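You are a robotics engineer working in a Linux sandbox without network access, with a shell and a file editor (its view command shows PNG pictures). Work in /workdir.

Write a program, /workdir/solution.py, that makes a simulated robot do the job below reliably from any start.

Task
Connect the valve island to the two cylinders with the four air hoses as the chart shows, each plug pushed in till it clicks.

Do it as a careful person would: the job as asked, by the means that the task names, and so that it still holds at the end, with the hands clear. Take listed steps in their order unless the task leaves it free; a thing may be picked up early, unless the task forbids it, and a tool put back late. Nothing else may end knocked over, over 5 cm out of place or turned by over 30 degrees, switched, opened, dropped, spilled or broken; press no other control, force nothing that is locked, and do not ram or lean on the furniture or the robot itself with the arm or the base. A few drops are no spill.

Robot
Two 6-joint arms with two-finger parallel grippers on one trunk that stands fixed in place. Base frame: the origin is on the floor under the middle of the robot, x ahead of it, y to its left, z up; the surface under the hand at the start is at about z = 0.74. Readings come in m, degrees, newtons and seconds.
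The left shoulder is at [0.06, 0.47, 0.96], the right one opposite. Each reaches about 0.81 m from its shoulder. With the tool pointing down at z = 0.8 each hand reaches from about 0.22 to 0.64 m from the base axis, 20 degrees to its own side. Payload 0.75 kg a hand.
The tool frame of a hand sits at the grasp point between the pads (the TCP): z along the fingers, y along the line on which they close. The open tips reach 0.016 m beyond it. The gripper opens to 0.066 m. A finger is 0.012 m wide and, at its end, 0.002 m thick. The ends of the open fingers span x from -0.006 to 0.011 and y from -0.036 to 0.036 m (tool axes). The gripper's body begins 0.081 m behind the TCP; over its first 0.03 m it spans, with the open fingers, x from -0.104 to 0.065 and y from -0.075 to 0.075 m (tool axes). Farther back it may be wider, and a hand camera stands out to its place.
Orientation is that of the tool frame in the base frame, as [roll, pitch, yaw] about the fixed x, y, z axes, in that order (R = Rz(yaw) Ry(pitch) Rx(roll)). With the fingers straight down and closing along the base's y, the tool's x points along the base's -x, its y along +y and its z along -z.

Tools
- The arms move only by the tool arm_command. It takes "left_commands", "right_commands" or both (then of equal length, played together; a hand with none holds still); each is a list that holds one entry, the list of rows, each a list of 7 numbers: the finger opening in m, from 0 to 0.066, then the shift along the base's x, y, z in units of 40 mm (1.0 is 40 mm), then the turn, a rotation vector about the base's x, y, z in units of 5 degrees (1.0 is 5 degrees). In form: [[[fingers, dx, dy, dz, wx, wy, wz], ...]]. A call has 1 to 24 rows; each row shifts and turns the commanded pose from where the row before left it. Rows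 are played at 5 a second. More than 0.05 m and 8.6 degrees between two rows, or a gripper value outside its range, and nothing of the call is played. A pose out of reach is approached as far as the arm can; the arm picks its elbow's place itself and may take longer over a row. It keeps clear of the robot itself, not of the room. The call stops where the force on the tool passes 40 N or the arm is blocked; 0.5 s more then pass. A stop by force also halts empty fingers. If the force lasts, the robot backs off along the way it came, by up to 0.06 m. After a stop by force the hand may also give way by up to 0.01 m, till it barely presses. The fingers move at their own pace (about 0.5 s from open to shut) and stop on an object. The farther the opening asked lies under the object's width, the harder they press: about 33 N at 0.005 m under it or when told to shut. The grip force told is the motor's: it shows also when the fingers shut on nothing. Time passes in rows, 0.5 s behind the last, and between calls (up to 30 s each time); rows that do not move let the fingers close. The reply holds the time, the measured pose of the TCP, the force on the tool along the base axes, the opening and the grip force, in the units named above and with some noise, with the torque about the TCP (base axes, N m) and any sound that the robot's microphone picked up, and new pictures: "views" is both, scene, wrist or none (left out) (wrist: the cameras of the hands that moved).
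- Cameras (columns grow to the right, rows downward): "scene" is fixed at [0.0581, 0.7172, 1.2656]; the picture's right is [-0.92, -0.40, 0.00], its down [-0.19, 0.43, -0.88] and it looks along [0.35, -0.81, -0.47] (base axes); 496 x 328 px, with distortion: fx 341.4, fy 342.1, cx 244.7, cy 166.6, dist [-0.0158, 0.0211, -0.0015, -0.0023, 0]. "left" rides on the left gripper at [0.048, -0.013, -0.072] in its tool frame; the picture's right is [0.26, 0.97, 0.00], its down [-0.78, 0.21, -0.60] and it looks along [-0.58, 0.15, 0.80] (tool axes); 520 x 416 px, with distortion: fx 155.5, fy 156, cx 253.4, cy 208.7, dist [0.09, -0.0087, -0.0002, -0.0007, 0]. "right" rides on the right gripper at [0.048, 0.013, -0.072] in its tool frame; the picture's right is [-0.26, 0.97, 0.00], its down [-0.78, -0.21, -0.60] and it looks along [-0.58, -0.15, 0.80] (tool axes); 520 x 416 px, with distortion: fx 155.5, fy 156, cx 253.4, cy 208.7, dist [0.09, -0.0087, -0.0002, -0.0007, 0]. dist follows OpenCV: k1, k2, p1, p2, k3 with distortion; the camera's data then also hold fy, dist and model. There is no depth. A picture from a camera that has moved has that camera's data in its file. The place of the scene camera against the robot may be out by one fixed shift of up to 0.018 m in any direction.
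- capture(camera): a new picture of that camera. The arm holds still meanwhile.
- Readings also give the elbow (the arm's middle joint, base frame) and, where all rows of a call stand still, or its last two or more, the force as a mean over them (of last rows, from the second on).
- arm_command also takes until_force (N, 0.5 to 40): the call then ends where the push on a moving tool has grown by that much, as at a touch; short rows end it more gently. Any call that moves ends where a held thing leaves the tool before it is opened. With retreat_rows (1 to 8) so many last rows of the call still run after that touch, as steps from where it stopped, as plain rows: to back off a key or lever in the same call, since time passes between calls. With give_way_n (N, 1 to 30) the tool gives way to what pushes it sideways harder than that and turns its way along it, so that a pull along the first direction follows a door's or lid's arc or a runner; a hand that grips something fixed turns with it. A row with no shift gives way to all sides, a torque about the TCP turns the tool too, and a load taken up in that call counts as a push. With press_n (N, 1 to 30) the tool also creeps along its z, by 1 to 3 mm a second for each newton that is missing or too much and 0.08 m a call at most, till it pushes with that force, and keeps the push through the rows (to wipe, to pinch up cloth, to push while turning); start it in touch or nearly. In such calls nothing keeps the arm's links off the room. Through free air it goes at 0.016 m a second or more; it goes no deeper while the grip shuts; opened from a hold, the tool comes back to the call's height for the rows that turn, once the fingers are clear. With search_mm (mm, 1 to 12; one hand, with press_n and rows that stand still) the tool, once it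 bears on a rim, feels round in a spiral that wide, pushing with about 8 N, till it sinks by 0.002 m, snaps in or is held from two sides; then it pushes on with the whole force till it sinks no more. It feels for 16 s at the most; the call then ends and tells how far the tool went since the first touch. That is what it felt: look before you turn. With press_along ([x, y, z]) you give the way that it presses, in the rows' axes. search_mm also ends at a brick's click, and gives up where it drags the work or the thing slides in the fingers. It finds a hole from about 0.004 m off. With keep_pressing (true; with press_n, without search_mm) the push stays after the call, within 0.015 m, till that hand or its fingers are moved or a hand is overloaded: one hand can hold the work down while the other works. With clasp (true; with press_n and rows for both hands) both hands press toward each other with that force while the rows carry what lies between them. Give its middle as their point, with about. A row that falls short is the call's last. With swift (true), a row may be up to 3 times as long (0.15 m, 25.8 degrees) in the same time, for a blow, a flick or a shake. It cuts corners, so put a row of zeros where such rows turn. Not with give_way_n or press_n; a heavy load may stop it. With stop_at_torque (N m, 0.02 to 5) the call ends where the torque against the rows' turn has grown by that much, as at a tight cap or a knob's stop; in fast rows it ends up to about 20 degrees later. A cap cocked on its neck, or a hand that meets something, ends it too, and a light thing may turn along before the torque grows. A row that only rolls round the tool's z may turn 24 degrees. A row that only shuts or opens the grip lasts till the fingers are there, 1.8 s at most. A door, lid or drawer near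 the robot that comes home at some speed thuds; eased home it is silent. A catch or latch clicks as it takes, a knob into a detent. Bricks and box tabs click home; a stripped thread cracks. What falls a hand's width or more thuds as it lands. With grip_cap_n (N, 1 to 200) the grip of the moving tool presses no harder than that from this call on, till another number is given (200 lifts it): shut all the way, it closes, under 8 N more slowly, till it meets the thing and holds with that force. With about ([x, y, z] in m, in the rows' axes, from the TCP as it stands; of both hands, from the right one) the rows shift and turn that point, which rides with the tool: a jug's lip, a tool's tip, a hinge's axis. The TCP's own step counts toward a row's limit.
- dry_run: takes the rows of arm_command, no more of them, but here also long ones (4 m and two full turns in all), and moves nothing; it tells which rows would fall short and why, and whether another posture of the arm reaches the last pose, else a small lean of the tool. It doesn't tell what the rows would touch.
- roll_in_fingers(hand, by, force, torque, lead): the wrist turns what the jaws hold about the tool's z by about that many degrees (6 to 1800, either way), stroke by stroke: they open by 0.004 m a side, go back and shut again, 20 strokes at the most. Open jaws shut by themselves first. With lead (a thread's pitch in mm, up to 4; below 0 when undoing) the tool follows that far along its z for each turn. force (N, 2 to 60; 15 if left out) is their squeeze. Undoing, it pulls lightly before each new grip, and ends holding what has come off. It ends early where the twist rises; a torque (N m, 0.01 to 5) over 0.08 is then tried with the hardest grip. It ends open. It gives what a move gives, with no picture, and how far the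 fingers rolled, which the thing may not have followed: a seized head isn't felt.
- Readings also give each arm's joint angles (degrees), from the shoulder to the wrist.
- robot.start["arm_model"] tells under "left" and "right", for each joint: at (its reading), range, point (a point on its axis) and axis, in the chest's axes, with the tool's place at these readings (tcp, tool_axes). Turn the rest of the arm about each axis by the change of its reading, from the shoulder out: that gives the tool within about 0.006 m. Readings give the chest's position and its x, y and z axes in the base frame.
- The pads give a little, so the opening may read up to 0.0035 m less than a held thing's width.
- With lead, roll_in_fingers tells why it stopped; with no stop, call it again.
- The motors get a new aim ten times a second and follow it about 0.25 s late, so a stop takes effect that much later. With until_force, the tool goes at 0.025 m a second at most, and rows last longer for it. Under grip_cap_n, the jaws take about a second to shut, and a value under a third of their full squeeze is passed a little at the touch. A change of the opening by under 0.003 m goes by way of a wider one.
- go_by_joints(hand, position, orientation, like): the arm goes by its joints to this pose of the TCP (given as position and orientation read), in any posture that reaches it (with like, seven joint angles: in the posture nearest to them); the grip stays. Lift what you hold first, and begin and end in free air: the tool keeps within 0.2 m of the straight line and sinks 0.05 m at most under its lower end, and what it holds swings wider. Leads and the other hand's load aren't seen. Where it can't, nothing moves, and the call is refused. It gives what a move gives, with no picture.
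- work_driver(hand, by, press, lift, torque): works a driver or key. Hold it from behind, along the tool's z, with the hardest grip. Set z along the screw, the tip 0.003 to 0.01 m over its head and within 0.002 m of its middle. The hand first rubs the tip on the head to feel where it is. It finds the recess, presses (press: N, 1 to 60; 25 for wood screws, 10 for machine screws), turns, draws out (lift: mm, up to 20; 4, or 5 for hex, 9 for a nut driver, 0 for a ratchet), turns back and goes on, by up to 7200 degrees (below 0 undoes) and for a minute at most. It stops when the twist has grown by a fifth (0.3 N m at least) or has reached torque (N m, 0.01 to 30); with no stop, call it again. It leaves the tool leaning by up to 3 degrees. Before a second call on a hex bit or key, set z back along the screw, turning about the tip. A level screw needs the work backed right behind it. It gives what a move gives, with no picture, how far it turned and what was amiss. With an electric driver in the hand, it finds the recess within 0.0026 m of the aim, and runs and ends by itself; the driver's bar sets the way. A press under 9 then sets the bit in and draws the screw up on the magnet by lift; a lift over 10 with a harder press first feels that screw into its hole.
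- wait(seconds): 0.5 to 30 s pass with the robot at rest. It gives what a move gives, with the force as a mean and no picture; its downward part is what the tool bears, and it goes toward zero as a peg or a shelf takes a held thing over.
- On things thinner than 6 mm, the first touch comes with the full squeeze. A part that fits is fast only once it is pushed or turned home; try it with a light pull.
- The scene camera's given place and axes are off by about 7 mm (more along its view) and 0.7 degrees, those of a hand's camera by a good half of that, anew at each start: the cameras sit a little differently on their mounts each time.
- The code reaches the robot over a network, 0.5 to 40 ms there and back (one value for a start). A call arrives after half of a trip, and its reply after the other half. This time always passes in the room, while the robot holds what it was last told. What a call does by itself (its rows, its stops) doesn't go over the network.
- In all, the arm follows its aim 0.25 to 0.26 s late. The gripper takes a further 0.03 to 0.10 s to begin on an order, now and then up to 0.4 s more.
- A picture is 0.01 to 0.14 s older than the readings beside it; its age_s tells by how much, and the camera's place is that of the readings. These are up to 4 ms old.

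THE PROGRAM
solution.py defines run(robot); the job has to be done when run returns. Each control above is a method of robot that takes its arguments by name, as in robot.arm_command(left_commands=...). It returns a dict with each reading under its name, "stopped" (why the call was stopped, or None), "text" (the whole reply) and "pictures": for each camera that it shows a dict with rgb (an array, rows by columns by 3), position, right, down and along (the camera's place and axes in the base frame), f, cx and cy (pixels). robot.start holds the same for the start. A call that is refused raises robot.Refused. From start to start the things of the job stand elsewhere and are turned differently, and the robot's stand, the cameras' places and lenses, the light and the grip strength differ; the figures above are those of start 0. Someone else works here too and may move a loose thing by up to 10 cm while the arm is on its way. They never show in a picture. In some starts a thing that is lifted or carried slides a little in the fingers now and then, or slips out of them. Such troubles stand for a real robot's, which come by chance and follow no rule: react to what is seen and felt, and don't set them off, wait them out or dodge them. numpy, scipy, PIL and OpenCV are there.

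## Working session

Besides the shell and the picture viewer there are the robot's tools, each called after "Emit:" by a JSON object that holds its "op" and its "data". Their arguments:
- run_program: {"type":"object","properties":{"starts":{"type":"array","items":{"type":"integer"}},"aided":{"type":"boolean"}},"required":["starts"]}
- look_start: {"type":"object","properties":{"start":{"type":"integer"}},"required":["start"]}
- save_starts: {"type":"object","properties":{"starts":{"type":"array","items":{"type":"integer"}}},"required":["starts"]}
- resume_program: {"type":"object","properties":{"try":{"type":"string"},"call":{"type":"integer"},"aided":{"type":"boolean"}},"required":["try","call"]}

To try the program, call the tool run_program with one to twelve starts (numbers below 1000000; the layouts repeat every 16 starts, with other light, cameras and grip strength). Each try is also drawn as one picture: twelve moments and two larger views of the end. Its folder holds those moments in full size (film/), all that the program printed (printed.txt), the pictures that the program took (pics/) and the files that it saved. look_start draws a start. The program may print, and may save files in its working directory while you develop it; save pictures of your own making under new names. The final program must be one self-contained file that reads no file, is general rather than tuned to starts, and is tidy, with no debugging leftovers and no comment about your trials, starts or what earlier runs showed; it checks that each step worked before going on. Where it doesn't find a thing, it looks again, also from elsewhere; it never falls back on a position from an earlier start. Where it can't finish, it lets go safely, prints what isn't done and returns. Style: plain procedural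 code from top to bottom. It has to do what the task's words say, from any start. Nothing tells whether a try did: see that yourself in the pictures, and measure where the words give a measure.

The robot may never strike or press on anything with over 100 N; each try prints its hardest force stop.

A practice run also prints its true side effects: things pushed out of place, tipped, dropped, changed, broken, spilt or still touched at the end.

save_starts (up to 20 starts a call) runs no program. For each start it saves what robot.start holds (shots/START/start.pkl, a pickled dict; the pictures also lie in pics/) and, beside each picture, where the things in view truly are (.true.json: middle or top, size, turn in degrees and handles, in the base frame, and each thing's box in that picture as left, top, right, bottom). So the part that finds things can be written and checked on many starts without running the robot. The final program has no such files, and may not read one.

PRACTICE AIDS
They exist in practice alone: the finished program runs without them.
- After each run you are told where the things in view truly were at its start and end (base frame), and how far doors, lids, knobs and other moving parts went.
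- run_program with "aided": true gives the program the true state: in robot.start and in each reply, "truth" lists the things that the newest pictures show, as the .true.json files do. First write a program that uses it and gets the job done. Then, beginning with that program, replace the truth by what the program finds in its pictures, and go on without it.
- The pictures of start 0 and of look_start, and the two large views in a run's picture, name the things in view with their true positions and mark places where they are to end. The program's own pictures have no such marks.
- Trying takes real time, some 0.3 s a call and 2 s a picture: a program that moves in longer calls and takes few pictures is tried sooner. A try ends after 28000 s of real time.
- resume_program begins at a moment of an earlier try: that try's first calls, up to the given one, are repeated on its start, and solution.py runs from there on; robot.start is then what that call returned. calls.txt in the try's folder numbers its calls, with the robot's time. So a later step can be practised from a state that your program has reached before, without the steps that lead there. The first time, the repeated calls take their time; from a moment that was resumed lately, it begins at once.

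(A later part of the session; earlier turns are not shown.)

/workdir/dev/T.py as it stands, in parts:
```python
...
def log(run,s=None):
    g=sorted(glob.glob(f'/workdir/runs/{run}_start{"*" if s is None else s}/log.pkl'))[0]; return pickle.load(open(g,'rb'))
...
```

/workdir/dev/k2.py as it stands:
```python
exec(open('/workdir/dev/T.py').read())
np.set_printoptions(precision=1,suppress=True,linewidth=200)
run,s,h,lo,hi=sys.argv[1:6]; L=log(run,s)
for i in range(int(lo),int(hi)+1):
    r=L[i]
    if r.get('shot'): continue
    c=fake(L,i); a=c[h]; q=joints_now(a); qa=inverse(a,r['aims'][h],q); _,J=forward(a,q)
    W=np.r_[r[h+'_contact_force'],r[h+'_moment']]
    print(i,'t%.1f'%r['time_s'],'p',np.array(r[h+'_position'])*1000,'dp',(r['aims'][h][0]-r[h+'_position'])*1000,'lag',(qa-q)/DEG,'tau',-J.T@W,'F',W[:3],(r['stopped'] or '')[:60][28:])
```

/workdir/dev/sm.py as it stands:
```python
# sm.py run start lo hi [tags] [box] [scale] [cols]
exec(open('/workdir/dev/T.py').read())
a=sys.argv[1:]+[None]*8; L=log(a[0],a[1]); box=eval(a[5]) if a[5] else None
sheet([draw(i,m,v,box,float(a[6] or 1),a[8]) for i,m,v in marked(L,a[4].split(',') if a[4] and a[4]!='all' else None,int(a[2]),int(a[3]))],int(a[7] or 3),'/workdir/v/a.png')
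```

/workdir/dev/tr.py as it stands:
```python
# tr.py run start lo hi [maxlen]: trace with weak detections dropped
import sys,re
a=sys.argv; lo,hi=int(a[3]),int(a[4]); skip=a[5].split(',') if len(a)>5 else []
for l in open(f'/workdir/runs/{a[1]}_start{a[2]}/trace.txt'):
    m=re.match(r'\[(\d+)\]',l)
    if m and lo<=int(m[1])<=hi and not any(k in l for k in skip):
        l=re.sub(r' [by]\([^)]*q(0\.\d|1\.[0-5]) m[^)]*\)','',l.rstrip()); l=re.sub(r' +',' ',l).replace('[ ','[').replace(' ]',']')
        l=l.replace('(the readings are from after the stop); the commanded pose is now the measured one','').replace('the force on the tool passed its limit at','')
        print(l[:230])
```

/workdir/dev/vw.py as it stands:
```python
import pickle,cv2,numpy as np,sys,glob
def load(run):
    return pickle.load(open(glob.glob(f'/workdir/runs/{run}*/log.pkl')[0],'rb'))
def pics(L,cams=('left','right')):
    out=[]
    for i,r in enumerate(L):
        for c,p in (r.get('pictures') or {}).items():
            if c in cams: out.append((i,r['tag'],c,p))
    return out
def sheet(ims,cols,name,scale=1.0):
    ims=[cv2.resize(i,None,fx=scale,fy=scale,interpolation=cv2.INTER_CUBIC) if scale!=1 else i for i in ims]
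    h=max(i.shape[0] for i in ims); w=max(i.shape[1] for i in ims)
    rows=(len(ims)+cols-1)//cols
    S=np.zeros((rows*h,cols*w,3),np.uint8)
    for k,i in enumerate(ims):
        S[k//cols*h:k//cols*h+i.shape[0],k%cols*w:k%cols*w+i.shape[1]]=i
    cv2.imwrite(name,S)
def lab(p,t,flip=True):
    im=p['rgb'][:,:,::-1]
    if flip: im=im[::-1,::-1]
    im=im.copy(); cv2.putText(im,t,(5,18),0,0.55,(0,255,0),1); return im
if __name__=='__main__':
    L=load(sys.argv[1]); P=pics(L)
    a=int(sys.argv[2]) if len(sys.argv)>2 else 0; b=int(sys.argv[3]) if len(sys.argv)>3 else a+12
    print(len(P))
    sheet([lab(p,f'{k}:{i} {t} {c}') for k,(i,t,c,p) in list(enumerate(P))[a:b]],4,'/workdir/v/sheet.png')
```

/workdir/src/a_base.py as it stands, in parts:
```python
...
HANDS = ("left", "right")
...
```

```bash
cd /workdir; for s in 13 5; do echo == $s; python dev/tr.py 020 $s 0 999 sees,rig,push,touch,seen,ready | cut -c1-170; done
```

```text
== 13
[8] down [0.4 -1.8 1.8] F[-6 -4 21] lean 0
[10] grasped [1.6 -0. 10.3] off [0.3 -2.3 2.] 0.0166
[13] drawn 0.41 y(-219 178 8.0 y91 q2.3 m0.7) [array([30., 30.])]
[21] left take yellow [-213.5 177.7 7.9] 91.4 room [30. 30.]
[26] down [0.2 -0.3 0.3] F[2 -3 15] lean 0
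[28] grasped [-2.2 -0. 11.6] off [-1.3 -1.6 0.2] 0.0168
[31] left held [-0.7 0. 10.7] tilt 17.2 yaw 0.6 roll -0 boot 0.77 metal 0.78 tip 1.46 w 16.8 clear 4.91
[31] try 1B 0 0 roll -20
[48] left held [-0.6 0. 10.3] tilt 16.2 yaw 0.3 roll 0 boot 0.79 metal 0.80 tip 1.43 w 16.6 clear 3.79
[48] try 1B 0 0.8 roll -20
[66] stopped: stopped in row 2 (left hand):  40 N 
[69] left held [5.5 0.2 9.2] tilt 15.3 yaw -0.4 roll 33 boot 0.84 metal 0.29 tip 0.00 w 14.7 clear -3.11
[69] FAILED the plug sat badly in the fingers
[87] drawn 0.41 y(-195 175 7.7 y89 q2.5 m0.6) [array([30., 15.])]
[88] left take yellow [-186. 178.2 8.6] 90.2 room [30. 15.4]
[95] down [0.8 -0.1 1.4] F[-2 1 14] lean 0
[97] grasped [-1.5 0. 11.3] off [0.8 -0.8 1.3] 0.0168
[100] left held [-0.4 0. 11.9] tilt 13.6 yaw 0.0 roll 2 boot 0.82 metal 0.70 tip 1.48 w 16.6 clear 1.83
[100] try 1B 0 0 roll -20
[118] stopped: stopped in row 2 (left hand):  40 N 
[121] left held [4.7 0.1 11.3] tilt 13.4 yaw -0.4 roll 6 boot 0.98 metal 0.77 tip 1.63 w 16.6 clear -3.37
[121] FAILED the plug sat badly in the fingers
[138] drawn 0.41 y(-192 179 7.8 y89 q2.4 m0.7) [array([30. , 23.3])]
[139] left take yellow [-186.7 179.8 8.7] 89.3 room [30. 23.]
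[145] down [-0. -0.7 0.2] F[-4 5 10] lean 0
[147] grasped [-1.8 0. 11.4] off [0.1 -1.1 0.2] 0.0166
[150] left held [-0.2 -0. 10.6] tilt 19.6 yaw 0.8 roll -0 boot 0.76 metal 0.75 tip 0.85 w 16.8 clear 6.04
[150] try 1B 0 0 roll -20
[167] stopped: stopped in row 2 (left hand):  40 N 
[170] left held [8. 0.3 8.4] tilt 19.0 yaw -0.4 roll -1 boot 0.95 metal 0.84 tip 1.51 w 16.8 clear -2.59
[170] FAILED the plug sat badly in the fingers
[187] drawn 0.41 y(-189 180 7.9 y90 q2.3 m0.7) [array([30. , 20.2])]
[188] left take yellow [-185.4 181.2 8.7] 89.5 room [30. 21.]
[193] down [-1. -1.3 0.5] F[1 0 11] lean 0
[195] grasped [-2. -0. 11.5] off [-1.7 -1.3 0.8] 0.0168
[198] left held [-1. 0.1 11.1] tilt 12.7 yaw 0.2 roll 2 boot 0.79 metal 0.70 tip 1.46 w 16.6 clear 1.47
[198] try 1B 0 0 roll -20
[212] stopped: stopped in row 2 (left hand):  40 N 
[215] left held [3.3 0.1 10.7] tilt 5.7 yaw 0.9 roll 30 boot 0.96 metal 0.68 tip 1.61 w 14.7 clear -8.7
[215] FAILED the plug sat badly in the fingers
== 5
[7] down [1.7 0.9 1.7] F[-3 -3 12] lean 0
[9] grasped [-1.3 -0. 11.3] off [1. 0.7 2.] 0.0165
[12] drawn 0.41 y(-212 156 7.8 y89 q2.3 m0.4) [array([30., 30.])]
[19] left take yellow [-213.6 165.6 7.7] 89.6 room [30. 30.]
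[24] down [0.4 0. 2.5] F[-6 7 22] lean 0
[26] grasped [-0.8 0. 11.1] off [0.3 -0.2 2.9] 0.0165
[29] left held [1.6 -0. 10.2] tilt 21.2 yaw 0.7 roll 1 boot 0.73 metal 0.61 tip 0.74 w 16.5 clear 4.1
[29] try 1B 0 0 roll -0
[46] left held [2.9 -0.2 9.7] tilt 25.9 yaw 0.3 roll 2 boot 0.67 metal 0.60 tip 0.42 w 16.5 clear 2.35
[46] try 1B 0 0.8 roll -0
[62] left held [1.3 -0.1 10.6] tilt 22.1 yaw 0.9 roll 4 boot 0.75 metal 0.62 tip 0.38 w 16.5 clear 4.47
[62] try 1B 0 -1 roll -0
[77] left held [2.6 -0.1 9.9] tilt 25.0 yaw 0.3 roll 3 boot 0.64 metal 0.60 tip 0.25 w 16.5 clear 2.77
[77] try 1B 1.2 0 roll -0
[91] left held [1.4 -0.2 11.3] tilt 24.8 yaw 0.3 roll 2 boot 0.74 metal 0.64 tip 0.24 w 16.5 clear 4.47
[91] try 1B -1.2 0 roll -0
[109] left held [1.5 -0.1 11.4] tilt 24.5 yaw 0.3 roll 2 boot 0.76 metal 0.62 tip 0.48 w 16.5 clear 4.5
[109] try 1B 0 2 roll -0
[127] FAILED the plug did not go into 1B
[143] drawn 0.41 y(-185 148 7.8 y89 q2.4 m0.6) [array([30. , 19.1])]
[144] left take yellow [-187.1 164.6 8.2] 89.5 room [30. 19.4]
[148] down [-0.5 -0.2 2.6] F[-7 8 19] lean 0
[150] grasped [-0.8 -0. 11.2] off [-0.9 -0.2 2.8] 0.0165
[153] left held [1.3 0.1 10.7] tilt 19.0 yaw 0.7 roll 3 boot 0.64 metal 0.61 tip 1.23 w 16.5 clear 4.58
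[153] try 1B 0 0 roll -0
[170] RESULT 1B
[178] left take blue [-169.9 280.3 8.5] 93.1 room [30. 30.]
[184] down [-0.1 0.5 1.7] F[-11 4 24] lean 0
[186] grasped [-0.2 -0. 11.] off [-0.2 0.4 2.2] 0.0165
[189] drawn 0.41 b(-164 -158 8.1 y-87 q2.7 m0.8) [array([30., 30.])]
[200] down [1.1 -0.7 0.8] F[-6 -10 8] lean 0
[202] grasped [0. -0. 10.9] off [1.3 -0.6 1.2] 0.0165
[205] try 2A 0 0 roll 20
[221] RESULT 2A
[228] left take yellow [-50.1 286.5 8.] 100 room [30. 30.]
[234] down [0.1 0.9 2.5] F[-9 3 15] lean -5
[236] grasped [0.2 0. 12.3] off [-0.1 0.7 3.] 0.0162
[239] drawn 0.41 y(-93 -157 8.0 y-95 q2.8 m0.8) [array([26.7, 30.])]
[251] down [-0.1 -0.2 0.4] F[-10 -9 10] lean 0
[253] grasped [-2.2 -0. 11.6] off [1.2 1.4 1.7] 0.0165
[256] try 2B 0 0 roll 5
[275] RESULT 2B
[287] down [0. -0.5 0.9] F[-8 -4 11] lean 0
[289] grasped [-0.2 0. 10.9] off [-0.3 -0.5 1.1] 0.0165
[298] drawn 0.41 b(-142 153 7.8 y77 q2.0 m0.5) [array([9.8, 30.])]
[306] drawn 0.44 b(-155 118 7.9 y71 q2.1 m0.4) [array([12.1, 30.])]
[313] left take blue [-153.6 130.2 8.] 73.5 room [10.6 30.]
[318] down [1. -0.4 6.5] F[-9 8 22] lean 0
[320] grasped [-0.9 0. 11.2] off [0.8 -0.5 7.9] 0.0165
[323] left held [1.2 -0.3 10.2] tilt -1.0 yaw 0.2 roll 7 boot 0.70 metal 0.35 tip 0.73 w 16.5 clear -11.9
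[323] FAILED the plug sat badly in the fingers
[339] drawn 0.41 b(-154 141 7.9 y71 q2.4 m0.6) [array([16.8, 30.])]
[340] left take blue [-153.1 151.4 8.2] 69.4 room [16.9 30.]
[345] down [2. 0. 2.4] F[-2 4 18] lean 0
[347] grasped [0.3 0. 10.8] off [2.6 0.1 3.2] 0.0165
[350] left held [2.2 -0.1 10.6] tilt 18.8 yaw 0.0 roll 2 boot 0.82 metal 0.67 tip 1.24 w 16.5 clear 3.44
[350] try 1A 0 0 roll -0
[366] RESULT 1A
[373] left take blue [-204.5 398.1 7.5] 78 room [30. 30.]
[378] stopped: stopped in row 5 (left hand):  54 N 
[378] down [1.8 0.5 9.] F[-2 -2 5] lean 0
[380] grasped [3. 0. 9.8] off [2.9 3.3 9.4] 0.0145
[383] left held [10.5 -0.2 7.] tilt 20.8 yaw 1.6 roll 30 boot 0.95 metal 0.68 tip 1.12 w 14.5 clear -5.36
[383] FAILED the plug sat badly in the fingers
[398] left take blue [-191.3 408.5 7.7] 84.1 room [30. 30.]
[402] stopped: stopped in row 6 (left hand):  46 N 
[402] down [-0.9 0. 5.3] F[-2 -1 6] lean 0
[404] grasped [-0.7 0. 11.2] off [0.6 -0.4 6.] 0.0145
[407] left held [5. 0.2 9.4] tilt 21.3 yaw 0.6 roll 29 boot 0.88 metal 0.74 tip 0.98 w 14.5 clear 0.595
[407] try GATE OUT 0 0 roll -0
[422] left held [5.2 0.1 9.3] tilt 21.9 yaw 0.6 roll 28 boot 0.66 metal 0.71 tip 0.99 w 14.5 clear 0.391
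[422] FAILED the plug sat badly in the fingers
```

View /workdir/runs/020_start1/film.png

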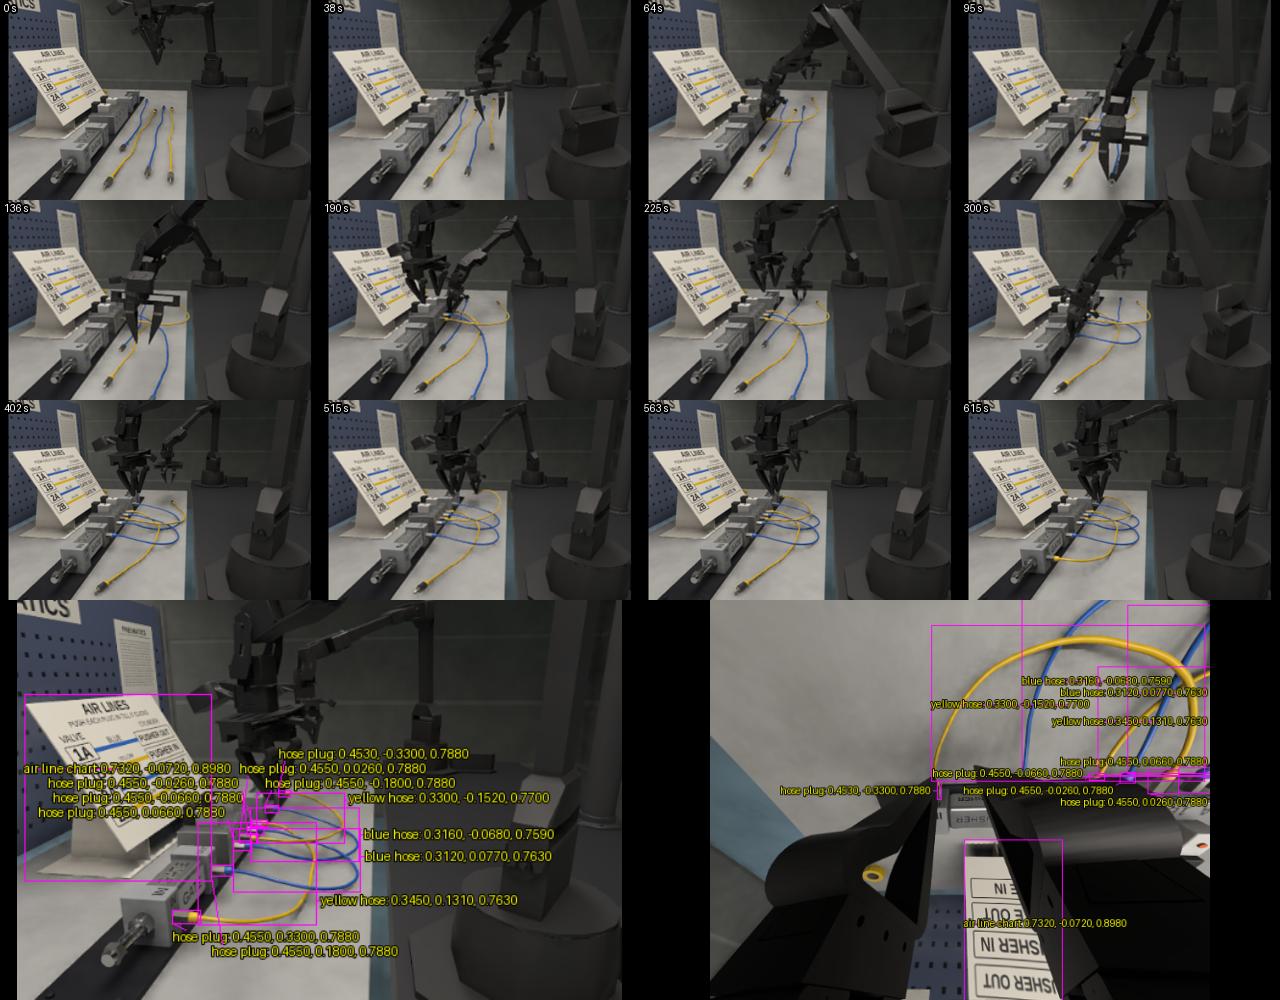

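```bash
cd /workdir; python dev/tr.py 020 13 31 70 sees,rig| cut -c1-150; python dev/k2.py 020 13 left 58 68 | cut -c1-200; echo; python dev/tr.py 020 1 330 440 sees,rig | cut -c1-150
```

```text
[31] left held [-0.7 0. 10.7] tilt 17.2 yaw 0.6 roll -0 boot 0.77 metal 0.78 tip 1.46 w 16.8 clear 4.91
[31] try 1B 0 0 roll -20
[37] seen [-7.2 -0.7 -0.4] TRUE [508. -51. 0.4] yaw 0 pitch 1
[42] ready [-4.2 0.5 -0.5]
[43] touch [-0.5 -2.5 1.9]
[44] push 5 [-0.2 -3. 1.5] F[-7 2 3] 0.0168 False
[45] push 8 [-0.1 -3. 1.2] F[-2 -7 -5] 0.0166 False
[48] left held [-0.6 0. 10.3] tilt 16.2 yaw 0.3 roll 0 boot 0.79 metal 0.80 tip 1.43 w 16.6 clear 3.79
[48] try 1B 0 0.8 roll -20
[55] seen [-7.1 -0.2 0.8] TRUE [508. -50. 2.4] yaw 0 pitch 1
[57] ready [-3.6 -0.4 0.2]
[58] touch [1.4 0.2 -1.]
[59] push 5 [3.8 0. -1.2] F[-15 10 0] 0.0166 False
[60] push 8 [7.5 0.4 0.4] F[-17 10 -1] 0.0166 False
[61] push 12 [9.3 -0.2 0.4] F[-24 12 2] 0.0166 False
[62] push 15 [11.1 -0.4 0.1] F[-25 12 1] 0.0168 False
[63] push 18 [13.6 -0.2 -0.] F[-25 12 1] 0.0168 False
[64] push 20 [16. -0.6 -0.2] F[-21 7 2] 0.0166 False
[65] push 22 [16.5 -0.6 -0.4] F[-31 18 4] 0.0168 False
[66] stopped: stopped in row 2 (left hand):  40 N 
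[66] push 24 [16.5 0.2 -1.] F[0 0 2] 0.0166 False
[69] left held [5.5 0.2 9.2] tilt 15.3 yaw -0.4 roll 33 boot 0.84 metal 0.29 tip 0.00 w 14.7 clear -3.11
[69] FAILED the plug sat badly in the fingers
58 t83.4 p [492.6 -15.6 794.3] dp [8.8 0.9 4.5] lag [-0.6  1.  -2.9 -0.1  1.8 -0.1] tau [-0.8 -1.7 -3.6 -0.1 -2.5  0. ] F [-10.6  10.1   0.8] 
59 t85.5 p [495.  -15.9 794. ] dp [25.9 15.3  7.9] lag [-2.4  0.4 -2.  -0.5  0.6 -0.2] tau [-3.1 -2.6 -4.6 -0.7 -3.1 -0. ] F [-15.3  10.    0.2] 
60 t87.3 p [498.6 -15.5 795.4] dp [36.6 25.   9. ] lag [-3.7  0.5 -2.5 -0.5  0.9 -0.2] tau [-4.1 -3.3 -5.1 -1.  -3.3  0. ] F [-17.2   9.7  -0.6] 
61 t89.4 p [500.4 -16.  795.5] dp [54.2 40.1 12. ] lag [-5.5  0.5 -2.9 -1.3  0.5  0.1] tau [-6.7 -3.  -6.1 -1.4 -4.3  0.1] F [-24.4  11.9   1.5] 
62 t90.3 p [502.2 -16.3 795.2] dp [54.9 40.6 12.3] lag [-5.5  0.6 -3.1 -1.3  0.6 -0. ] tau [-6.6 -3.7 -6.5 -1.4 -4.6  0. ] F [-24.9  12.4   0.7] 
63 t91.2 p [504.7 -16.1 795.1] dp [55.  40.7 12.4] lag [-5.5  0.7 -3.3 -1.3  0.7 -0.1] tau [-6.6 -3.7 -6.5 -1.5 -4.6  0. ] F [-25.   12.5   0.8] 
64 t92.3 p [507.2 -16.5 795. ] dp [55.6 41.4 12.5] lag [-5.6  0.8 -3.5 -1.4  0.8 -0.2] tau [-7.1 -2.1 -4.4 -1.7 -3.4 -0. ] F [-20.7   6.6   1.7] 
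65 t93.2 p [507.7 -16.9 795. ] dp [58.3 42.1 12.5] lag [-5.8  1.1 -4.  -1.3  0.7 -1.4] tau [-6.8 -2.6 -7.  -1.6 -5.7 -0.3] F [-31.3  18.1   4.1] 
66 t94.2 p [507.7 -16.6 794.7] dp [60.5 42.1 12.7] lag [-5.9  1.3 -4.4 -1.1  0.4 -2.6] tau [ 0.2  1.7  1.1  0.   0.5 -0.1] F [ 0.3 -0.2  2.2] : the force on the tool passed i
67 t95.3 p [507.2 -16.1 795.8] dp [ 4.8 -3.1  9.4] lag [-0.1 -0.1 -1.2 -0.1  0.1 -0.1] tau [-0.6 -4.3 -4.9 -0.  -3.1 -0.1] F [-11.   10.1  -2.7] 
68 t97.4 p [481.5 -17.3 800.9] dp [-0.  -3.2 12.1] lag [ 0.3 -1.1  0.1 -0.4  0.1  0.9] tau [ 0.9 -0.   3.1  0.1  2.5 -0.1] F [ 11.7 -11.5  -3.7] 

[345] down [-2.6 -1.5 3.1] F[-2 1 7] lean 0
[347] grasped [0.8 0. 10.6] off [-2.9 -2.7 3.5] 0.0146
[350] try PUSHER IN 0 0 roll 0
[359] seen [-7.5 -1.1 -0.6] TRUE [461. -1. -0.6] yaw 0 pitch 1
[364] ready [-3.2 -0.1 1.3]
[365] touch [0.2 0.7 -0.7]
[366] push 5 [1.2 0.8 -0.7] F[-9 0 2] 0.0146 False
[367] push 8 [3.3 0.8 -0.5] F[-11 -1 -1] 0.0146 False
[368] push 12 [5. 0.9 -0.7] F[-14 -1 -2] 0.0146 False
[369] push 15 [6.4 0.9 -0.8] F[-20 -2 0] 0.0146 False
[370] push 18 [9.1 1. -1.] F[-27 -2 -2] 0.0146 False
[371] push 20 [8.7 0.7 -0.8] F[-4 -1 3] 0.0144 False
[374] try PUSHER IN 0 0.8 roll 0
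[381] seen [-8.5 0.3 -0.4] TRUE [461.9 -2.3 -2.3] yaw -3 pitch -3
[386] ready [-2.5 0.8 1.3]
[387] touch [1.7 1. 1.1]
[388] push 5 [3.1 1.3 1.1] F[-17 -3 6] 0.0146 False
[389] push 8 [4. 1.5 0.9] F[-21 -3 8] 0.0146 False
[390] push 12 [7.1 1.3 0.9] F[-20 -1 2] 0.0146 True
[390] RESULT PUSHER IN
[398] left take yellow [-64. 404.2 7.9] 65.3 room [30. 30.]
[402] down [-0.2 -0.8 0.6] F[-12 1 23] lean 0
[404] grasped [-1.8 0. 11.5] off [-0.5 -1.1 0.8] 0.0165
[407] left held [-0. 0. 10.5] tilt 20.8 yaw 1.3 roll 5 boot 0.82 metal 0.72 tip 1.46 w 16.5 clear 5.74
[407] try GATE IN 0 0 roll -0
[420] seen [-10. -0.5 -3.3] TRUE [454. -0.8 -2.7] yaw -2 pitch 3
[425] ready [-4.6 -0.1 -2.1]
[426] touch [1.2 -0.5 -0.7]
[427] push 5 [3.6 0.5 0.] F[-7 2 0] 0.0146 False
[428] push 8 [5.5 0.5 0.2] F[-10 2 2] 0.0146 False
[429] push 12 [8.5 1.1 0.4] F[-12 1 1] 0.0146 False
[430] push 15 [10. 1.3 0.2] F[-20 3 1] 0.0146 False
[431] push 18 [11.1 1.8 0.4] F[-24 3 2] 0.0146 False
[432] push 20 [15. 1.6 0.4] F[-27 3 2] 0.0146 True
[432] RESULT GATE IN
```

```bash
cd /workdir; python dev/tr.py 020 5 29 80 sees,rig| cut -c1-150; python dev/sm.py 020 5 0 360 held "(180,120,340,280)" 2 4
```

```text
[29] left held [1.6 -0. 10.2] tilt 21.2 yaw 0.7 roll 1 boot 0.73 metal 0.61 tip 0.74 w 16.5 clear 4.1
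[29] try 1B 0 0 roll -0
[35] seen [-7.7 0.6 0.4] TRUE [509. 51.4 1.3] yaw 1 pitch 3
[40] ready [-4.1 1.2 -0.7]
[41] touch [-1.2 -1.8 2.]
[42] push 5 [-1. -2.2 1.2] F[-7 -2 3] 0.0165 False
[43] push 8 [2.8 0.2 0.1] F[-8 0 0] 0.0165 False
[46] left held [2.9 -0.2 9.7] tilt 25.9 yaw 0.3 roll 2 boot 0.67 metal 0.60 tip 0.42 w 16.5 clear 2.35
[46] try 1B 0 0.8 roll -0
[53] seen [-7.9 0.3 0.1] TRUE [509.9 50.4 2.5] yaw 1 pitch 6
[56] ready [-2.9 0. 0.4]
[57] touch [-2.6 -3. -0.9]
[58] push 5 [-2.3 -2.6 -0.8] F[0 -8 -4] 0.0165 False
[59] push 8 [-2.2 -2.5 -0.6] F[-3 -7 -7] 0.0165 False
[62] left held [1.3 -0.1 10.6] tilt 22.1 yaw 0.9 roll 4 boot 0.75 metal 0.62 tip 0.38 w 16.5 clear 4.47
[62] try 1B 0 -1 roll -0
[67] seen [-8.2 0.3 -0.9] TRUE [508. 50. -0.7] yaw 0 pitch 3
[71] ready [-3.6 0.3 0.]
[72] touch [-0.9 -2.9 0.7]
[73] push 5 [-0.6 -3.1 0.6] F[-7 0 2] 0.0165 False
[74] push 8 [-0.5 -3.1 0.6] F[-12 0 0] 0.0165 False
[77] left held [2.6 -0.1 9.9] tilt 25.0 yaw 0.3 roll 3 boot 0.64 metal 0.60 tip 0.25 w 16.5 clear 2.77
[77] try 1B 1.2 0 roll -0
```

View /workdir/v/a.png

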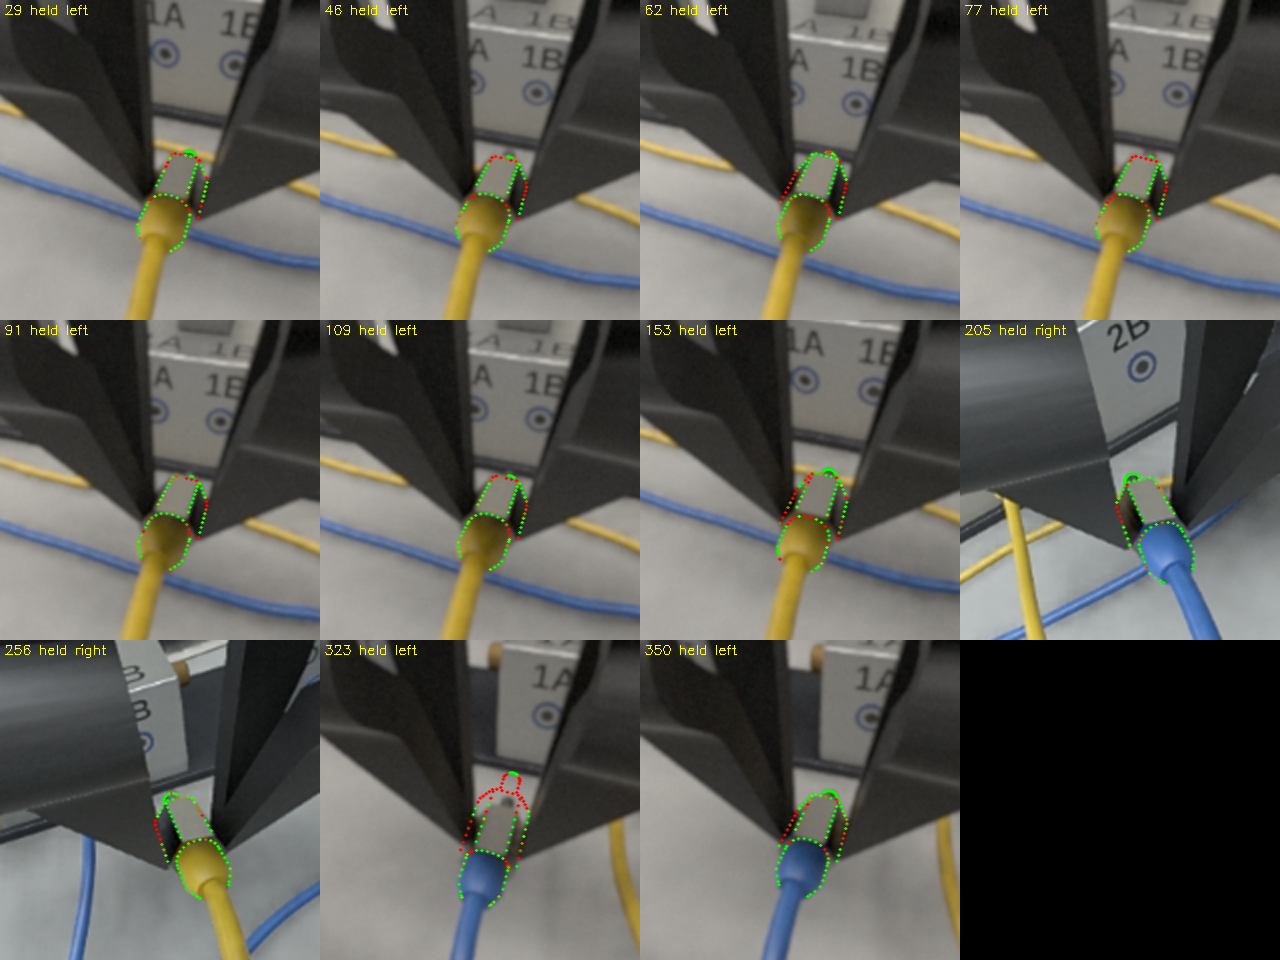

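```bash
cd /workdir; python - <<'E'
exec(open('/workdir/dev/T.py').read())
for s in (0,1,2,5,8,13):
    L=log('020',s)
    print(s,[ (h,np.round(np.percentile([r[h+'_gripper_force'] for r in L if 0.014<r[h+'_grip_width']<0.018],[10,50,90]),1)) for h in HANDS])
E
for s in 1 2 5 8 0; do echo == $s; python dev/tr.py 020 $s 0 999 sees,rig,take,down,grasped,drawn | python -c "
import sys,re
out=''
for l in sys.stdin:
    l=l.strip()
    if ' held ' in l: m=re.search(r'\[(\d+)\] (\w)\w+ held (\[.*?\]) tilt (\S+).*tip (\S+) w (\S+)',l); out+='\n%s %s %s t%s tip%s w%s'%m.groups()
    elif ' try ' in l: out+=' '+l.split('try')[1].replace(' roll','r')
    elif 'touch' in l: out+=' T'+l.split('touch ')[1]
    elif 'push' in l: m=re.search(r'push (\d+) \[(\S+).*F\[(\S+).* (\w+)$',l); out+=' %s/%s%s'%(m[2],m[3][1:],'*' if m[4]=='True' else '')
    elif 'FAILED' in l or 'stopped' in l: out+=' '+l[:50]
print(out)
"; done
```

```text
0 [('left', array([32.6, 32.9, 33.4])), ('right', array([32.6, 33. , 33.2]))]
1 [('left', array([29.6, 30. , 30.3])), ('right', array([29.6, 30. , 30.4]))]
2 [('left', array([32.6, 33. , 33.5])), ('right', array([32.6, 33. , 33.4]))]
5 [('left', array([32.7, 33. , 33.4])), ('right', array([32.7, 32.9, 33.3]))]
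8 [('left', array([32.6, 33. , 33.4])), ('right', array([32.7, 33.1, 33.4]))]
13 [('left', array([19.6, 20. , 20.4])), ('right', array([19.6, 20.1, 20.5]))]
== 1

31 l [-0.2 0.1 12.4] t20.0 tip1.69 w16.3  1B 0 0r -0 T[2.2 -0.1 -0.3] 4.2/12 7./13 8.7/21 13.1/20*  2A 0 0r 0 T[1.4 0.1 -0.4] 3.1/12 6.8/8 8.5/21 9.7/24 13.5/25*  2B 0 0r 0 T[1.3 0.3 -0.1] 3.5/10 6.7/13 8.7/22 13.2/23*
156 l [-1.2 0.1 10.9] t17.6 tip1.58 w16.5  1A 0 0r -0 T[1.1 0.5 0.1] 3.4/12 6.7/12 8./20 12.4/22*
184 l [1. 0. 10.7] t20.9 tip1.38 w16.4  GATE OUT 0 0r -0 T[0.9 0.4 -0.5] 3.2/9 6.2/11 8.4/18 13.1/19*  PUSHER OUT 0 0r 0 T[2.2 -0.9 -0.5] 4.6/7 8./9 9.7/16 11.2/25 15.3/25* [254] FAILED the plug sat badly in the fingers  PUSHER IN 0 0r 0 T[-4.7 0.8 -3.1] -4.7/2 -4.5/10  PUSHER IN 0 0.8r 0 T[-4.9 -2.7 -3.6] -4.9/ -4.8/7 [320] FAILED the plug sat badly in the fingers  PUSHER IN 0 0r 0 T[0.2 0.7 -0.7] 1.2/9 3.3/11 5./14 6.4/20 9.1/27 8.7/4  PUSHER IN 0 0.8r 0 T[1.7 1. 1.1] 3.1/17 4./21 7.1/20*
407 l [-0. 0. 10.5] t20.8 tip1.46 w16.5  GATE IN 0 0r -0 T[1.2 -0.5 -0.7] 3.6/7 5.5/10 8.5/12 10./20 11.1/24 15./27*
== 2

35 l [1.1 0.3 10.6] t22.7 tip0.97 w16.6  1B 0 0r -0 T[0.3 -0.2 -0.2] 2.3/14 5.1/14 6.7/16 7.9/25 10.3/21 11.8/28*  2A 0 0r 25 T[1. 0.6 0.] 3./8 6.3/10 7.4/19 8.1/24 10./23 12.2/24*  2B 0 0r 10 T[1. 0.9 0.2] 3./13 5.8/14 7.8/21 9.1/22 12.2/24*
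189 l [7.2 0.3 8.8] t25.0 tip1.16 w16.6 [189] FAILED the plug sat badly in the fingers [207] FAILED a plug was no longer where it had bee
227 l [5.3 -0. 8.6] t35.1 tip0.00 w16.3 [227] FAILED the plug sat badly in the fingers
256 l [-0.5 0.5 10.8] t17.2 tip1.33 w16.6  1A 0 0r -0 T[-0.8 -0.9 1.1] 3.1/5 6.3/13 7.9/16 11./22 13.5/26* [287] stopped: stopped in row 8 (left hand):  44 N [289] stopped: stopped in row 1 (left hand):  44 N [289] FAILED the fingers missed the plug [291] stopped: stopped in row 1 (left hand):  56 N
== 5

29 l [1.6 -0. 10.2] t21.2 tip0.74 w16.5  1B 0 0r -0 T[-1.2 -1.8 2.] -1./7 2.8/8
46 l [2.9 -0.2 9.7] t25.9 tip0.42 w16.5  1B 0 0.8r -0 T[-2.6 -3. -0.9] -2.3/ -2.2/3
62 l [1.3 -0.1 10.6] t22.1 tip0.38 w16.5  1B 0 -1r -0 T[-0.9 -2.9 0.7] -0.6/7 -0.5/12
77 l [2.6 -0.1 9.9] t25.0 tip0.25 w16.5  1B 1.2 0r -0 T[-1.9 -0.7 -0.7] -0.3/5 0.4/8
91 l [1.4 -0.2 11.3] t24.8 tip0.24 w16.5  1B -1.2 0r -0 T[-0.9 -1.1 -0.3] -0.7/13 -0.6/1
109 l [1.5 -0.1 11.4] t24.5 tip0.48 w16.5  1B 0 2r -0 T[-0.3 0.3 -1.1] -0.2/8 -0./10 [127] FAILED the plug did not go into 1B
153 l [1.3 0.1 10.7] t19.0 tip1.23 w16.5  1B 0 0r -0 T[0.9 -0.3 -0.6] 2.8/11 6./14 8.3/16 11.4/19 12.7/29*  2A 0 0r 20 T[0.9 0.2 -0.4] 2.7/5 4.6/13 7.8/16 8.7/24 9.3/28 13.1/25*  2B 0 0r 5 T[-0. -0.4 -0.] 1.4/12 5.9/4 7.8/19 8.7/27 8.9/27 12.6/26*
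323 l [1.2 -0.3 10.2] t-1.0 tip0.73 w16.5 [323] FAILED the plug sat badly in the fingers
350 l [2.2 -0.1 10.6] t18.8 tip1.24 w16.5  1A 0 0r -0 T[0.5 0.7 -0.4] 3.2/8 6.3/12 8.4/19 9.2/20 13.3/29* [378] stopped: stopped in row 5 (left hand):  54 N
383 l [10.5 -0.2 7.] t20.8 tip1.12 w14.5 [383] FAILED the plug sat badly in the fingers [402] stopped: stopped in row 6 (left hand):  46 N
407 l [5. 0.2 9.4] t21.3 tip0.98 w14.5  GATE OUT 0 0r -0 T[0.2 -1.9 -0.5] 0.4/13 0.5/14
422 l [5.2 0.1 9.3] t21.9 tip0.99 w14.5 [422] FAILED the plug sat badly in the fingers
== 8
== 0

29 l [2.2 0.2 10.3] t21.7 tip0.99 w16.5  1B 0 0r -0 T[1.3 0. -0.1] 3.8/11 7./14 8.4/21 11.9/19*  2A 0 0r 0 T[-1. 1.4 0.6] -0.7/9 -0.6/15  2A 0 0.8r 0 T[1.4 -0.2 -1.6] 3.2/12 6.2/10 8.2/20 10.7/22 13.4/26* [139] FAILED a plug was no longer where it had bee [182] FAILED a plug was no longer where it had bee [231] FAILED the other end of a yellow hose was no [276] FAILED the other end of a yellow hose was noTraceback (most recent call last):
  File "<string>", line 6, in <module>
    if ' held ' in l: m=re.search(r'\[(\d+)\] (\w)\w+ held (\[.*?\]) tilt (\S+).*tip (\S+) w (\S+)',l); out+='\n%s %s %s t%s tip%s w%s'%m.groups()
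                                                                                                                                        ^^^^^^^^
AttributeError: 'NoneType' object has no attribute 'groups'
```

```bash
cd /workdir; python dev/k2.py 020 5 left 370 379 | cut -c1-200; python dev/tr.py 020 2 280 292 rig | cut -c1-200; python dev/k2.py 020 2 right 281 289 | cut -c1-200;  python dev/k2.py 020 2 left 281 289 | cut -c1-200; python dev/tr.py 020 0 0 185 rig,push,touch,seen,ready,down | cut -c1-200; ls runs/020_start0/*.png runs/020_start8/*.png runs/020_start2/*.png
```

```text
370 t554.1 p [438.2 115.5 877.8] dp [ 3.4  1.8 17.6] lag [-0.3 -1.7 -0.6  0.   1.2 -0.4] tau [-0.4 -0.6  2.4 -0.   2.1 -0. ] F [ 6.9 -7.4 -3.1] 
371 t556.5 p [402.2 331.6 954.5] dp [-0.1  1.9  8.4] lag [-0.1 -0.8 -0.7 -0.3  1.3 -0.1] tau [-0.1 -0.1  2.4 -0.   1.8  0. ] F [ 7.6 -3.3 -1. ] 
372 t558.0 p [375.5 435.6 945.8] dp [1.6 3.  6. ] lag [-0.1 -0.7 -0.4 -0.7  0.3  0.1] tau [-0.3 -0.   2.2 -0.2  1.2 -0. ] F [ 7.2 -1.7  0.4] 
373 t561.6 p [315.5 436.7 841.9] dp [ 0.1  1.  -2.3] lag [-0.7  0.3 -0.   0.7 -0.6 -1.2] tau [-0.1  0.8  0.8  0.1 -0.2 -0.1] F [ 0.3 -0.8  3.9] 
374 t563.3 p [308.6 449.6 777.5] dp [ 2.2  2.8 -2.2] lag [-1.3  0.5 -0.3  0.5 -0.8 -1.5] tau [-0.2  0.6  0.4 -0.1 -0.2 -0. ] F [ 0.  -1.3  2.9] 
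375 t564.2 p [312.8 449.6 777.8] dp [ 5.6  2.  -1.2] lag [-1.3  0.4 -0.6  0.3 -0.9 -1.4] tau [ 0.4  0.  -1.4 -0.2 -0.9 -0.1] F [-3.3  1.1  3.3] 
377 t565.3 p [312.4 457.2 768.1] dp [ 0.7  3.8 -3.4] lag [-1.4  0.6 -0.1  0.  -1.  -0.9] tau [-0.1  0.9  0.8  0.1 -0.1 -0.1] F [ 1.2 -0.7  3.5] 
378 t567.1 p [314.1 458.2 758.2] dp [  3.6   1.6 -15.5] lag [-1.7  3.6 -1.1 -1.5 -3.   1.8] tau [-0.5  1.  -0.  -0.1 -0.   0.1] F [-1.6 -1.6  5.3] : the force on the tool passed i
379 t568.6 p [314.6 460.6 758.3] dp [ 4.9 -0.4  0.7] lag [-0.2 -0.  -0.3 -1.2 -0.5  0.7] tau [-0.2 -1.  -0.3 -0.2  0.2 -0. ] F [ 0.4 -1.1 -4.1] 
[280] left sees b(-201 415 8.3 y85 q2.5 m0.6) y(-106 404 7.7 y81 q2.3 m0.5)
[280] left take blue [-201.1 415.4 8.3] 85.5 room [30. 30.]
[283] left sees b(-200 421 9.9 y85 q2.3 m0.6)
[287] stopped: stopped in row 8 (left hand):  44 N 
[287] down [2.5 -0.2 4.8] F[-1 -2 9] lean 0
[289] stopped: stopped in row 1 (left hand):  44 N 
[289] FAILED the fingers missed the plug
[291] stopped: stopped in row 1 (left hand):  56 N 
281 t440.6 p [ 447.  -369.4  955.7] dp [ 1.1  0.2 -0.1] lag [ 0.4 -0.1  0.2 -0.9 -0.6  0.7] tau [ 0.1 -0.  -0.   0.1  0.   0. ] F [ 0.1 -0.2 -0.1] 
282 t441.6 p [ 447.  -369.4  955.7] dp [ 1.1  0.2 -0.1] lag [ 0.4 -0.1  0.2 -0.9 -0.6  0.7] tau [ 0.3 -0.4 -0.2  0.1  0.1 -0. ] F [ 0.5 -0.5 -1. ] 
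284 t442.6 p [ 447.  -369.4  955.8] dp [ 1.1  0.2 -0.2] lag [ 0.4 -0.1  0.3 -0.9 -0.6  0.7] tau [-0.  -0.3 -0.1  0.   0.1 -0. ] F [ 0.5  0.2 -0.7] 
285 t443.5 p [ 447.  -369.4  955.8] dp [ 1.1  0.2 -0.2] lag [ 0.4 -0.1  0.3 -0.9 -0.6  0.7] tau [-0.2 -0.1  0.2 -0.1  0.2 -0. ] F [ 0.6  0.6 -0.2] 
286 t444.4 p [ 447.  -369.4  955.8] dp [ 1.1  0.2 -0.2] lag [ 0.4 -0.1  0.3 -0.9 -0.6  0.7] tau [-0.1 -0.   0.2 -0.   0.2  0. ] F [ 0.7  0.5 -0.1] 
287 t446.6 p [ 446.9 -369.4  955.8] dp [ 1.2  0.2 -0.2] lag [ 0.4 -0.1  0.2 -0.9 -0.6  0.7] tau [ 0.1  0.2  0.9  0.   0.5 -0. ] F [2.9 0.7 0.7] : the force on the tool passed i
288 t447.7 p [ 446.9 -369.4  955.8] dp [ 1.2  0.2 -0.2] lag [ 0.4 -0.1  0.2 -0.9 -0.6  0.7] tau [ 0.   0.1  0.7  0.   0.3 -0. ] F [2.3 0.7 0.5] 
289 t448.4 p [ 446.9 -369.4  955.8] dp [ 1.2  0.2 -0.2] lag [ 0.4 -0.1  0.2 -0.9 -0.6  0.7] tau [-0.3  0.4  1.  -0.1  0.4 -0. ] F [2.3 1.4 1.2] : the force on the tool passed i
281 t440.6 p [307.2 469.7 778. ] dp [ -0.6   1.9 -10.5] lag [-0.9  2.5 -0.4 -0.1 -1.4  0.1] tau [-0.4  1.   1.1 -0.   0.1 -0.1] F [ 1.5 -2.   3.2] 
282 t441.6 p [310.2 469.6 776.3] dp [ 4.3  0.8 -8.2] lag [-0.8  2.2 -1.  -0.2 -1.2  0.2] tau [-0.1 -0.5 -2.  -0.3 -0.7  0.1] F [-5.2 -0.2  1.3] 
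284 t442.6 p [310.5 474.2 771.7] dp [ -1.1   3.2 -10.4] lag [-1.2  2.4 -0.5  0.1 -1.2 -0.5] tau [-0.3  1.   1.3  0.1  0.2 -0. ] F [ 2.3 -1.4  2.7] 
285 t443.5 p [308.8 476.7 770. ] dp [ 4.5  1.  -8.1] lag [-0.9  2.2 -1.2  0.2 -0.9 -0.1] tau [ 0.4 -0.3 -1.9 -0.1 -1.1 -0. ] F [-4.3  1.4  2.6] 
286 t444.4 p [312.8 476.1 773.4] dp [ 7.3 -0.8 -3.4] lag [-0.6  1.  -0.9 -0.2 -1.2  0.2] tau [ 0.2 -1.3 -0.9 -0.1  0.2 -0. ] F [-0.8  0.9 -5.1] 
287 t446.6 p [313.  475.3 757.9] dp [ -5.7   1.  -20.2] lag [-0.9  4.5 -0.5 -0.5 -2.5  0.3] tau [-0.5  2.   0.5 -0.  -0.3  0. ] F [-1.2 -1.8  8.7] : the force on the tool passed i
288 t447.7 p [313.8 475.1 757.3] dp [ 1.6  0.3 -6.7] lag [-0.5  1.6 -0.6 -0.1 -1.   0.6] tau [-0.3  5.8 -2.9 -0.3 -3.5  0.2] F [-13.1  -1.5  35.4] 
289 t448.4 p [312.8 474.9 757.7] dp [ 2.6  0.5 -7.1] lag [-0.7  1.6 -0.7 -0.1 -1.3  0.8] tau [-0.5  1.9 -0.4 -0.1 -0.5  0.1] F [-3.7 -1.7  9.7] : the force on the tool passed i
[9] grasped [-0.1 -0. 13.1] off [-0.7 0.2 2.3] 0.0144
[12] left sees b(-47 241 7.8 y94 q2.6 m0.8) b(-176 196 7.8 y112 q2.7 m0.8) y(-147 179 7.6 y89 q2.3 m0.6) y(-80 282 7.8 y73 q2.6 m0.8) y(-166 31 7.8 y98 q1.6 m0.2) y(-145 83 7.8 y86 q2.0 m0.5)
[12] drawn 0.41 y(-147 179 7.6 y89 q2.3 m0.6) [array([16.5, 30.])]
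[19] left sees b(-44 238 7.9 y89 q2.4 m0.8) b(-176 193 7.0 y111 q2.7 m0.8) y(-146 175 7.7 y85 q2.4 m0.5)
[19] left take yellow [-146.4 175.4 7.7] 85.9 room [17.3 30.]
[21] left sees b(-158 160 10.1 y-49 q2.0 m0.2) y(-148 174 7.7 y85 q2.2 m0.4)
[26] grasped [0. 0. 10.9] off [1.1 0.6 -0.4] 0.0165
[29] left held [2.2 0.2 10.3] tilt 21.7 yaw 0.7 roll 3 boot 0.96 metal 0.81 tip 0.99 w 16.5 clear 3.57
[29] try 1B 0 0 roll -0
[41] RESULT 1B
[47] left sees b(-44 244 7.8 y91 q2.7 m0.8) b(-173 201 7.7 y112 q2.6 m0.8) y(-77 286 7.7 y74 q2.5 m0.8) y(107 127 8.0 y84 q1.7 m0.5)
[48] left sees b(-176 195 6.8 y111 q2.7 m0.8) y(-78 283 7.5 y75 q2.6 m0.8) y(-79 248 7.9 y-81 q1.8 m0.1)
[48] left take blue [-176. 195.7 6.8] 112 room [30. 30.]
[50] left sees b(-178 195 4.4 y111 q2.5 m0.7)
[55] grasped [0. 0. 10.9] off [-0.4 0.4 1.3] 0.0165
[58] drawn 0.41 b(-131 -163 8.0 y-79 q2.7 m0.7) [array([30., 30.])]
[72] grasped [0.1 0. 10.8] off [0. -0.8 0.4] 0.0165
[75] try 2A 0 0 roll 0
[91] try 2A 0 0.8 roll 0
[108] RESULT 2A
[114] left sees b(-42 243 7.7 y89 q2.6 m0.7) y(-77 284 7.7 y76 q2.6 m0.9) y(11 4 7.6 y-2 q2.1 m0.3)
[115] left sees y(-76 279 7.4 y75 q2.6 m0.8)
[115] left take yellow [-76. 279.5 7.4] 75.3 room [30. 30.]
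[118] left sees y(-78 277 6.2 y75 q2.8 m0.9)
[123] grasped [-1.4 -0. 11.4] off [-1.8 -0.5 0.1] 0.0165
[132] drawn 0.41 y(-243 -153 7.8 y-104 q2.1 m0.6) [array([11.4, 30.])]
[144] left sees b(-190 450 7.9 y87 q2.5 m0.6) b(-45 246 7.8 y97 q2.5 m0.6) y(-118 418 7.8 y88 q2.5 m0.7) y(-180 62 7.8 y79 q1.7 m0.3) y(-162 68 7.7 y58 q1.7 m0.3)
[151] drawn 0.41 []
[152] left sees b(-183 445 7.6 y85 q2.4 m0.7) y(-112 414 7.5 y85 q2.8 m0.9)
[152] left take yellow [-112.2 414.5 7.5] 85.4 room [30. 30.]
[155] left sees b(-171 407 10.6 y-52 q1.9 m0.1) y(-114 411 6.0 y85 q2.7 m0.8)
[159] grasped [-0.3 -0. 11.] off [-0.6 0.3 0.2] 0.0165
[165] drawn 0.44 y(-256 -120 7.9 y-107 q2.2 m0.6) [array([8.9, 30.])]
[173] drawn 0.47 y(-253 -88 7.7 y-82 q1.8 m0.3) [array([8.6, 30.])]
runs/020_start0/film.png
runs/020_start0/s_046_1B.png
runs/020_start0/s_113_2A.png
runs/020_start0/s_143_fail.png
runs/020_start0/s_188_fail.png
runs/020_start0/s_235_fail.png
runs/020_start0/s_280_fail.png
runs/020_start2/film.png
runs/020_start2/s_057_1B.png
runs/020_start2/s_106_2A.png
runs/020_start2/s_157_2B.png
runs/020_start2/s_201_fail.png
runs/020_start2/s_213_fail.png
runs/020_start2/s_239_fail.png
runs/020_start2/s_278_1A.png
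runs/020_start2/s_295_fail.png
runs/020_start8/film.png
runs/020_start8/s_041_fail.png
runs/020_start8/s_060_fail.png
runs/020_start8/s_092_1B.png
runs/020_start8/s_127_fail.png
runs/020_start8/s_182_2A.png
runs/020_start8/s_249_2B.png
runs/020_start8/s_355_fail.png
```

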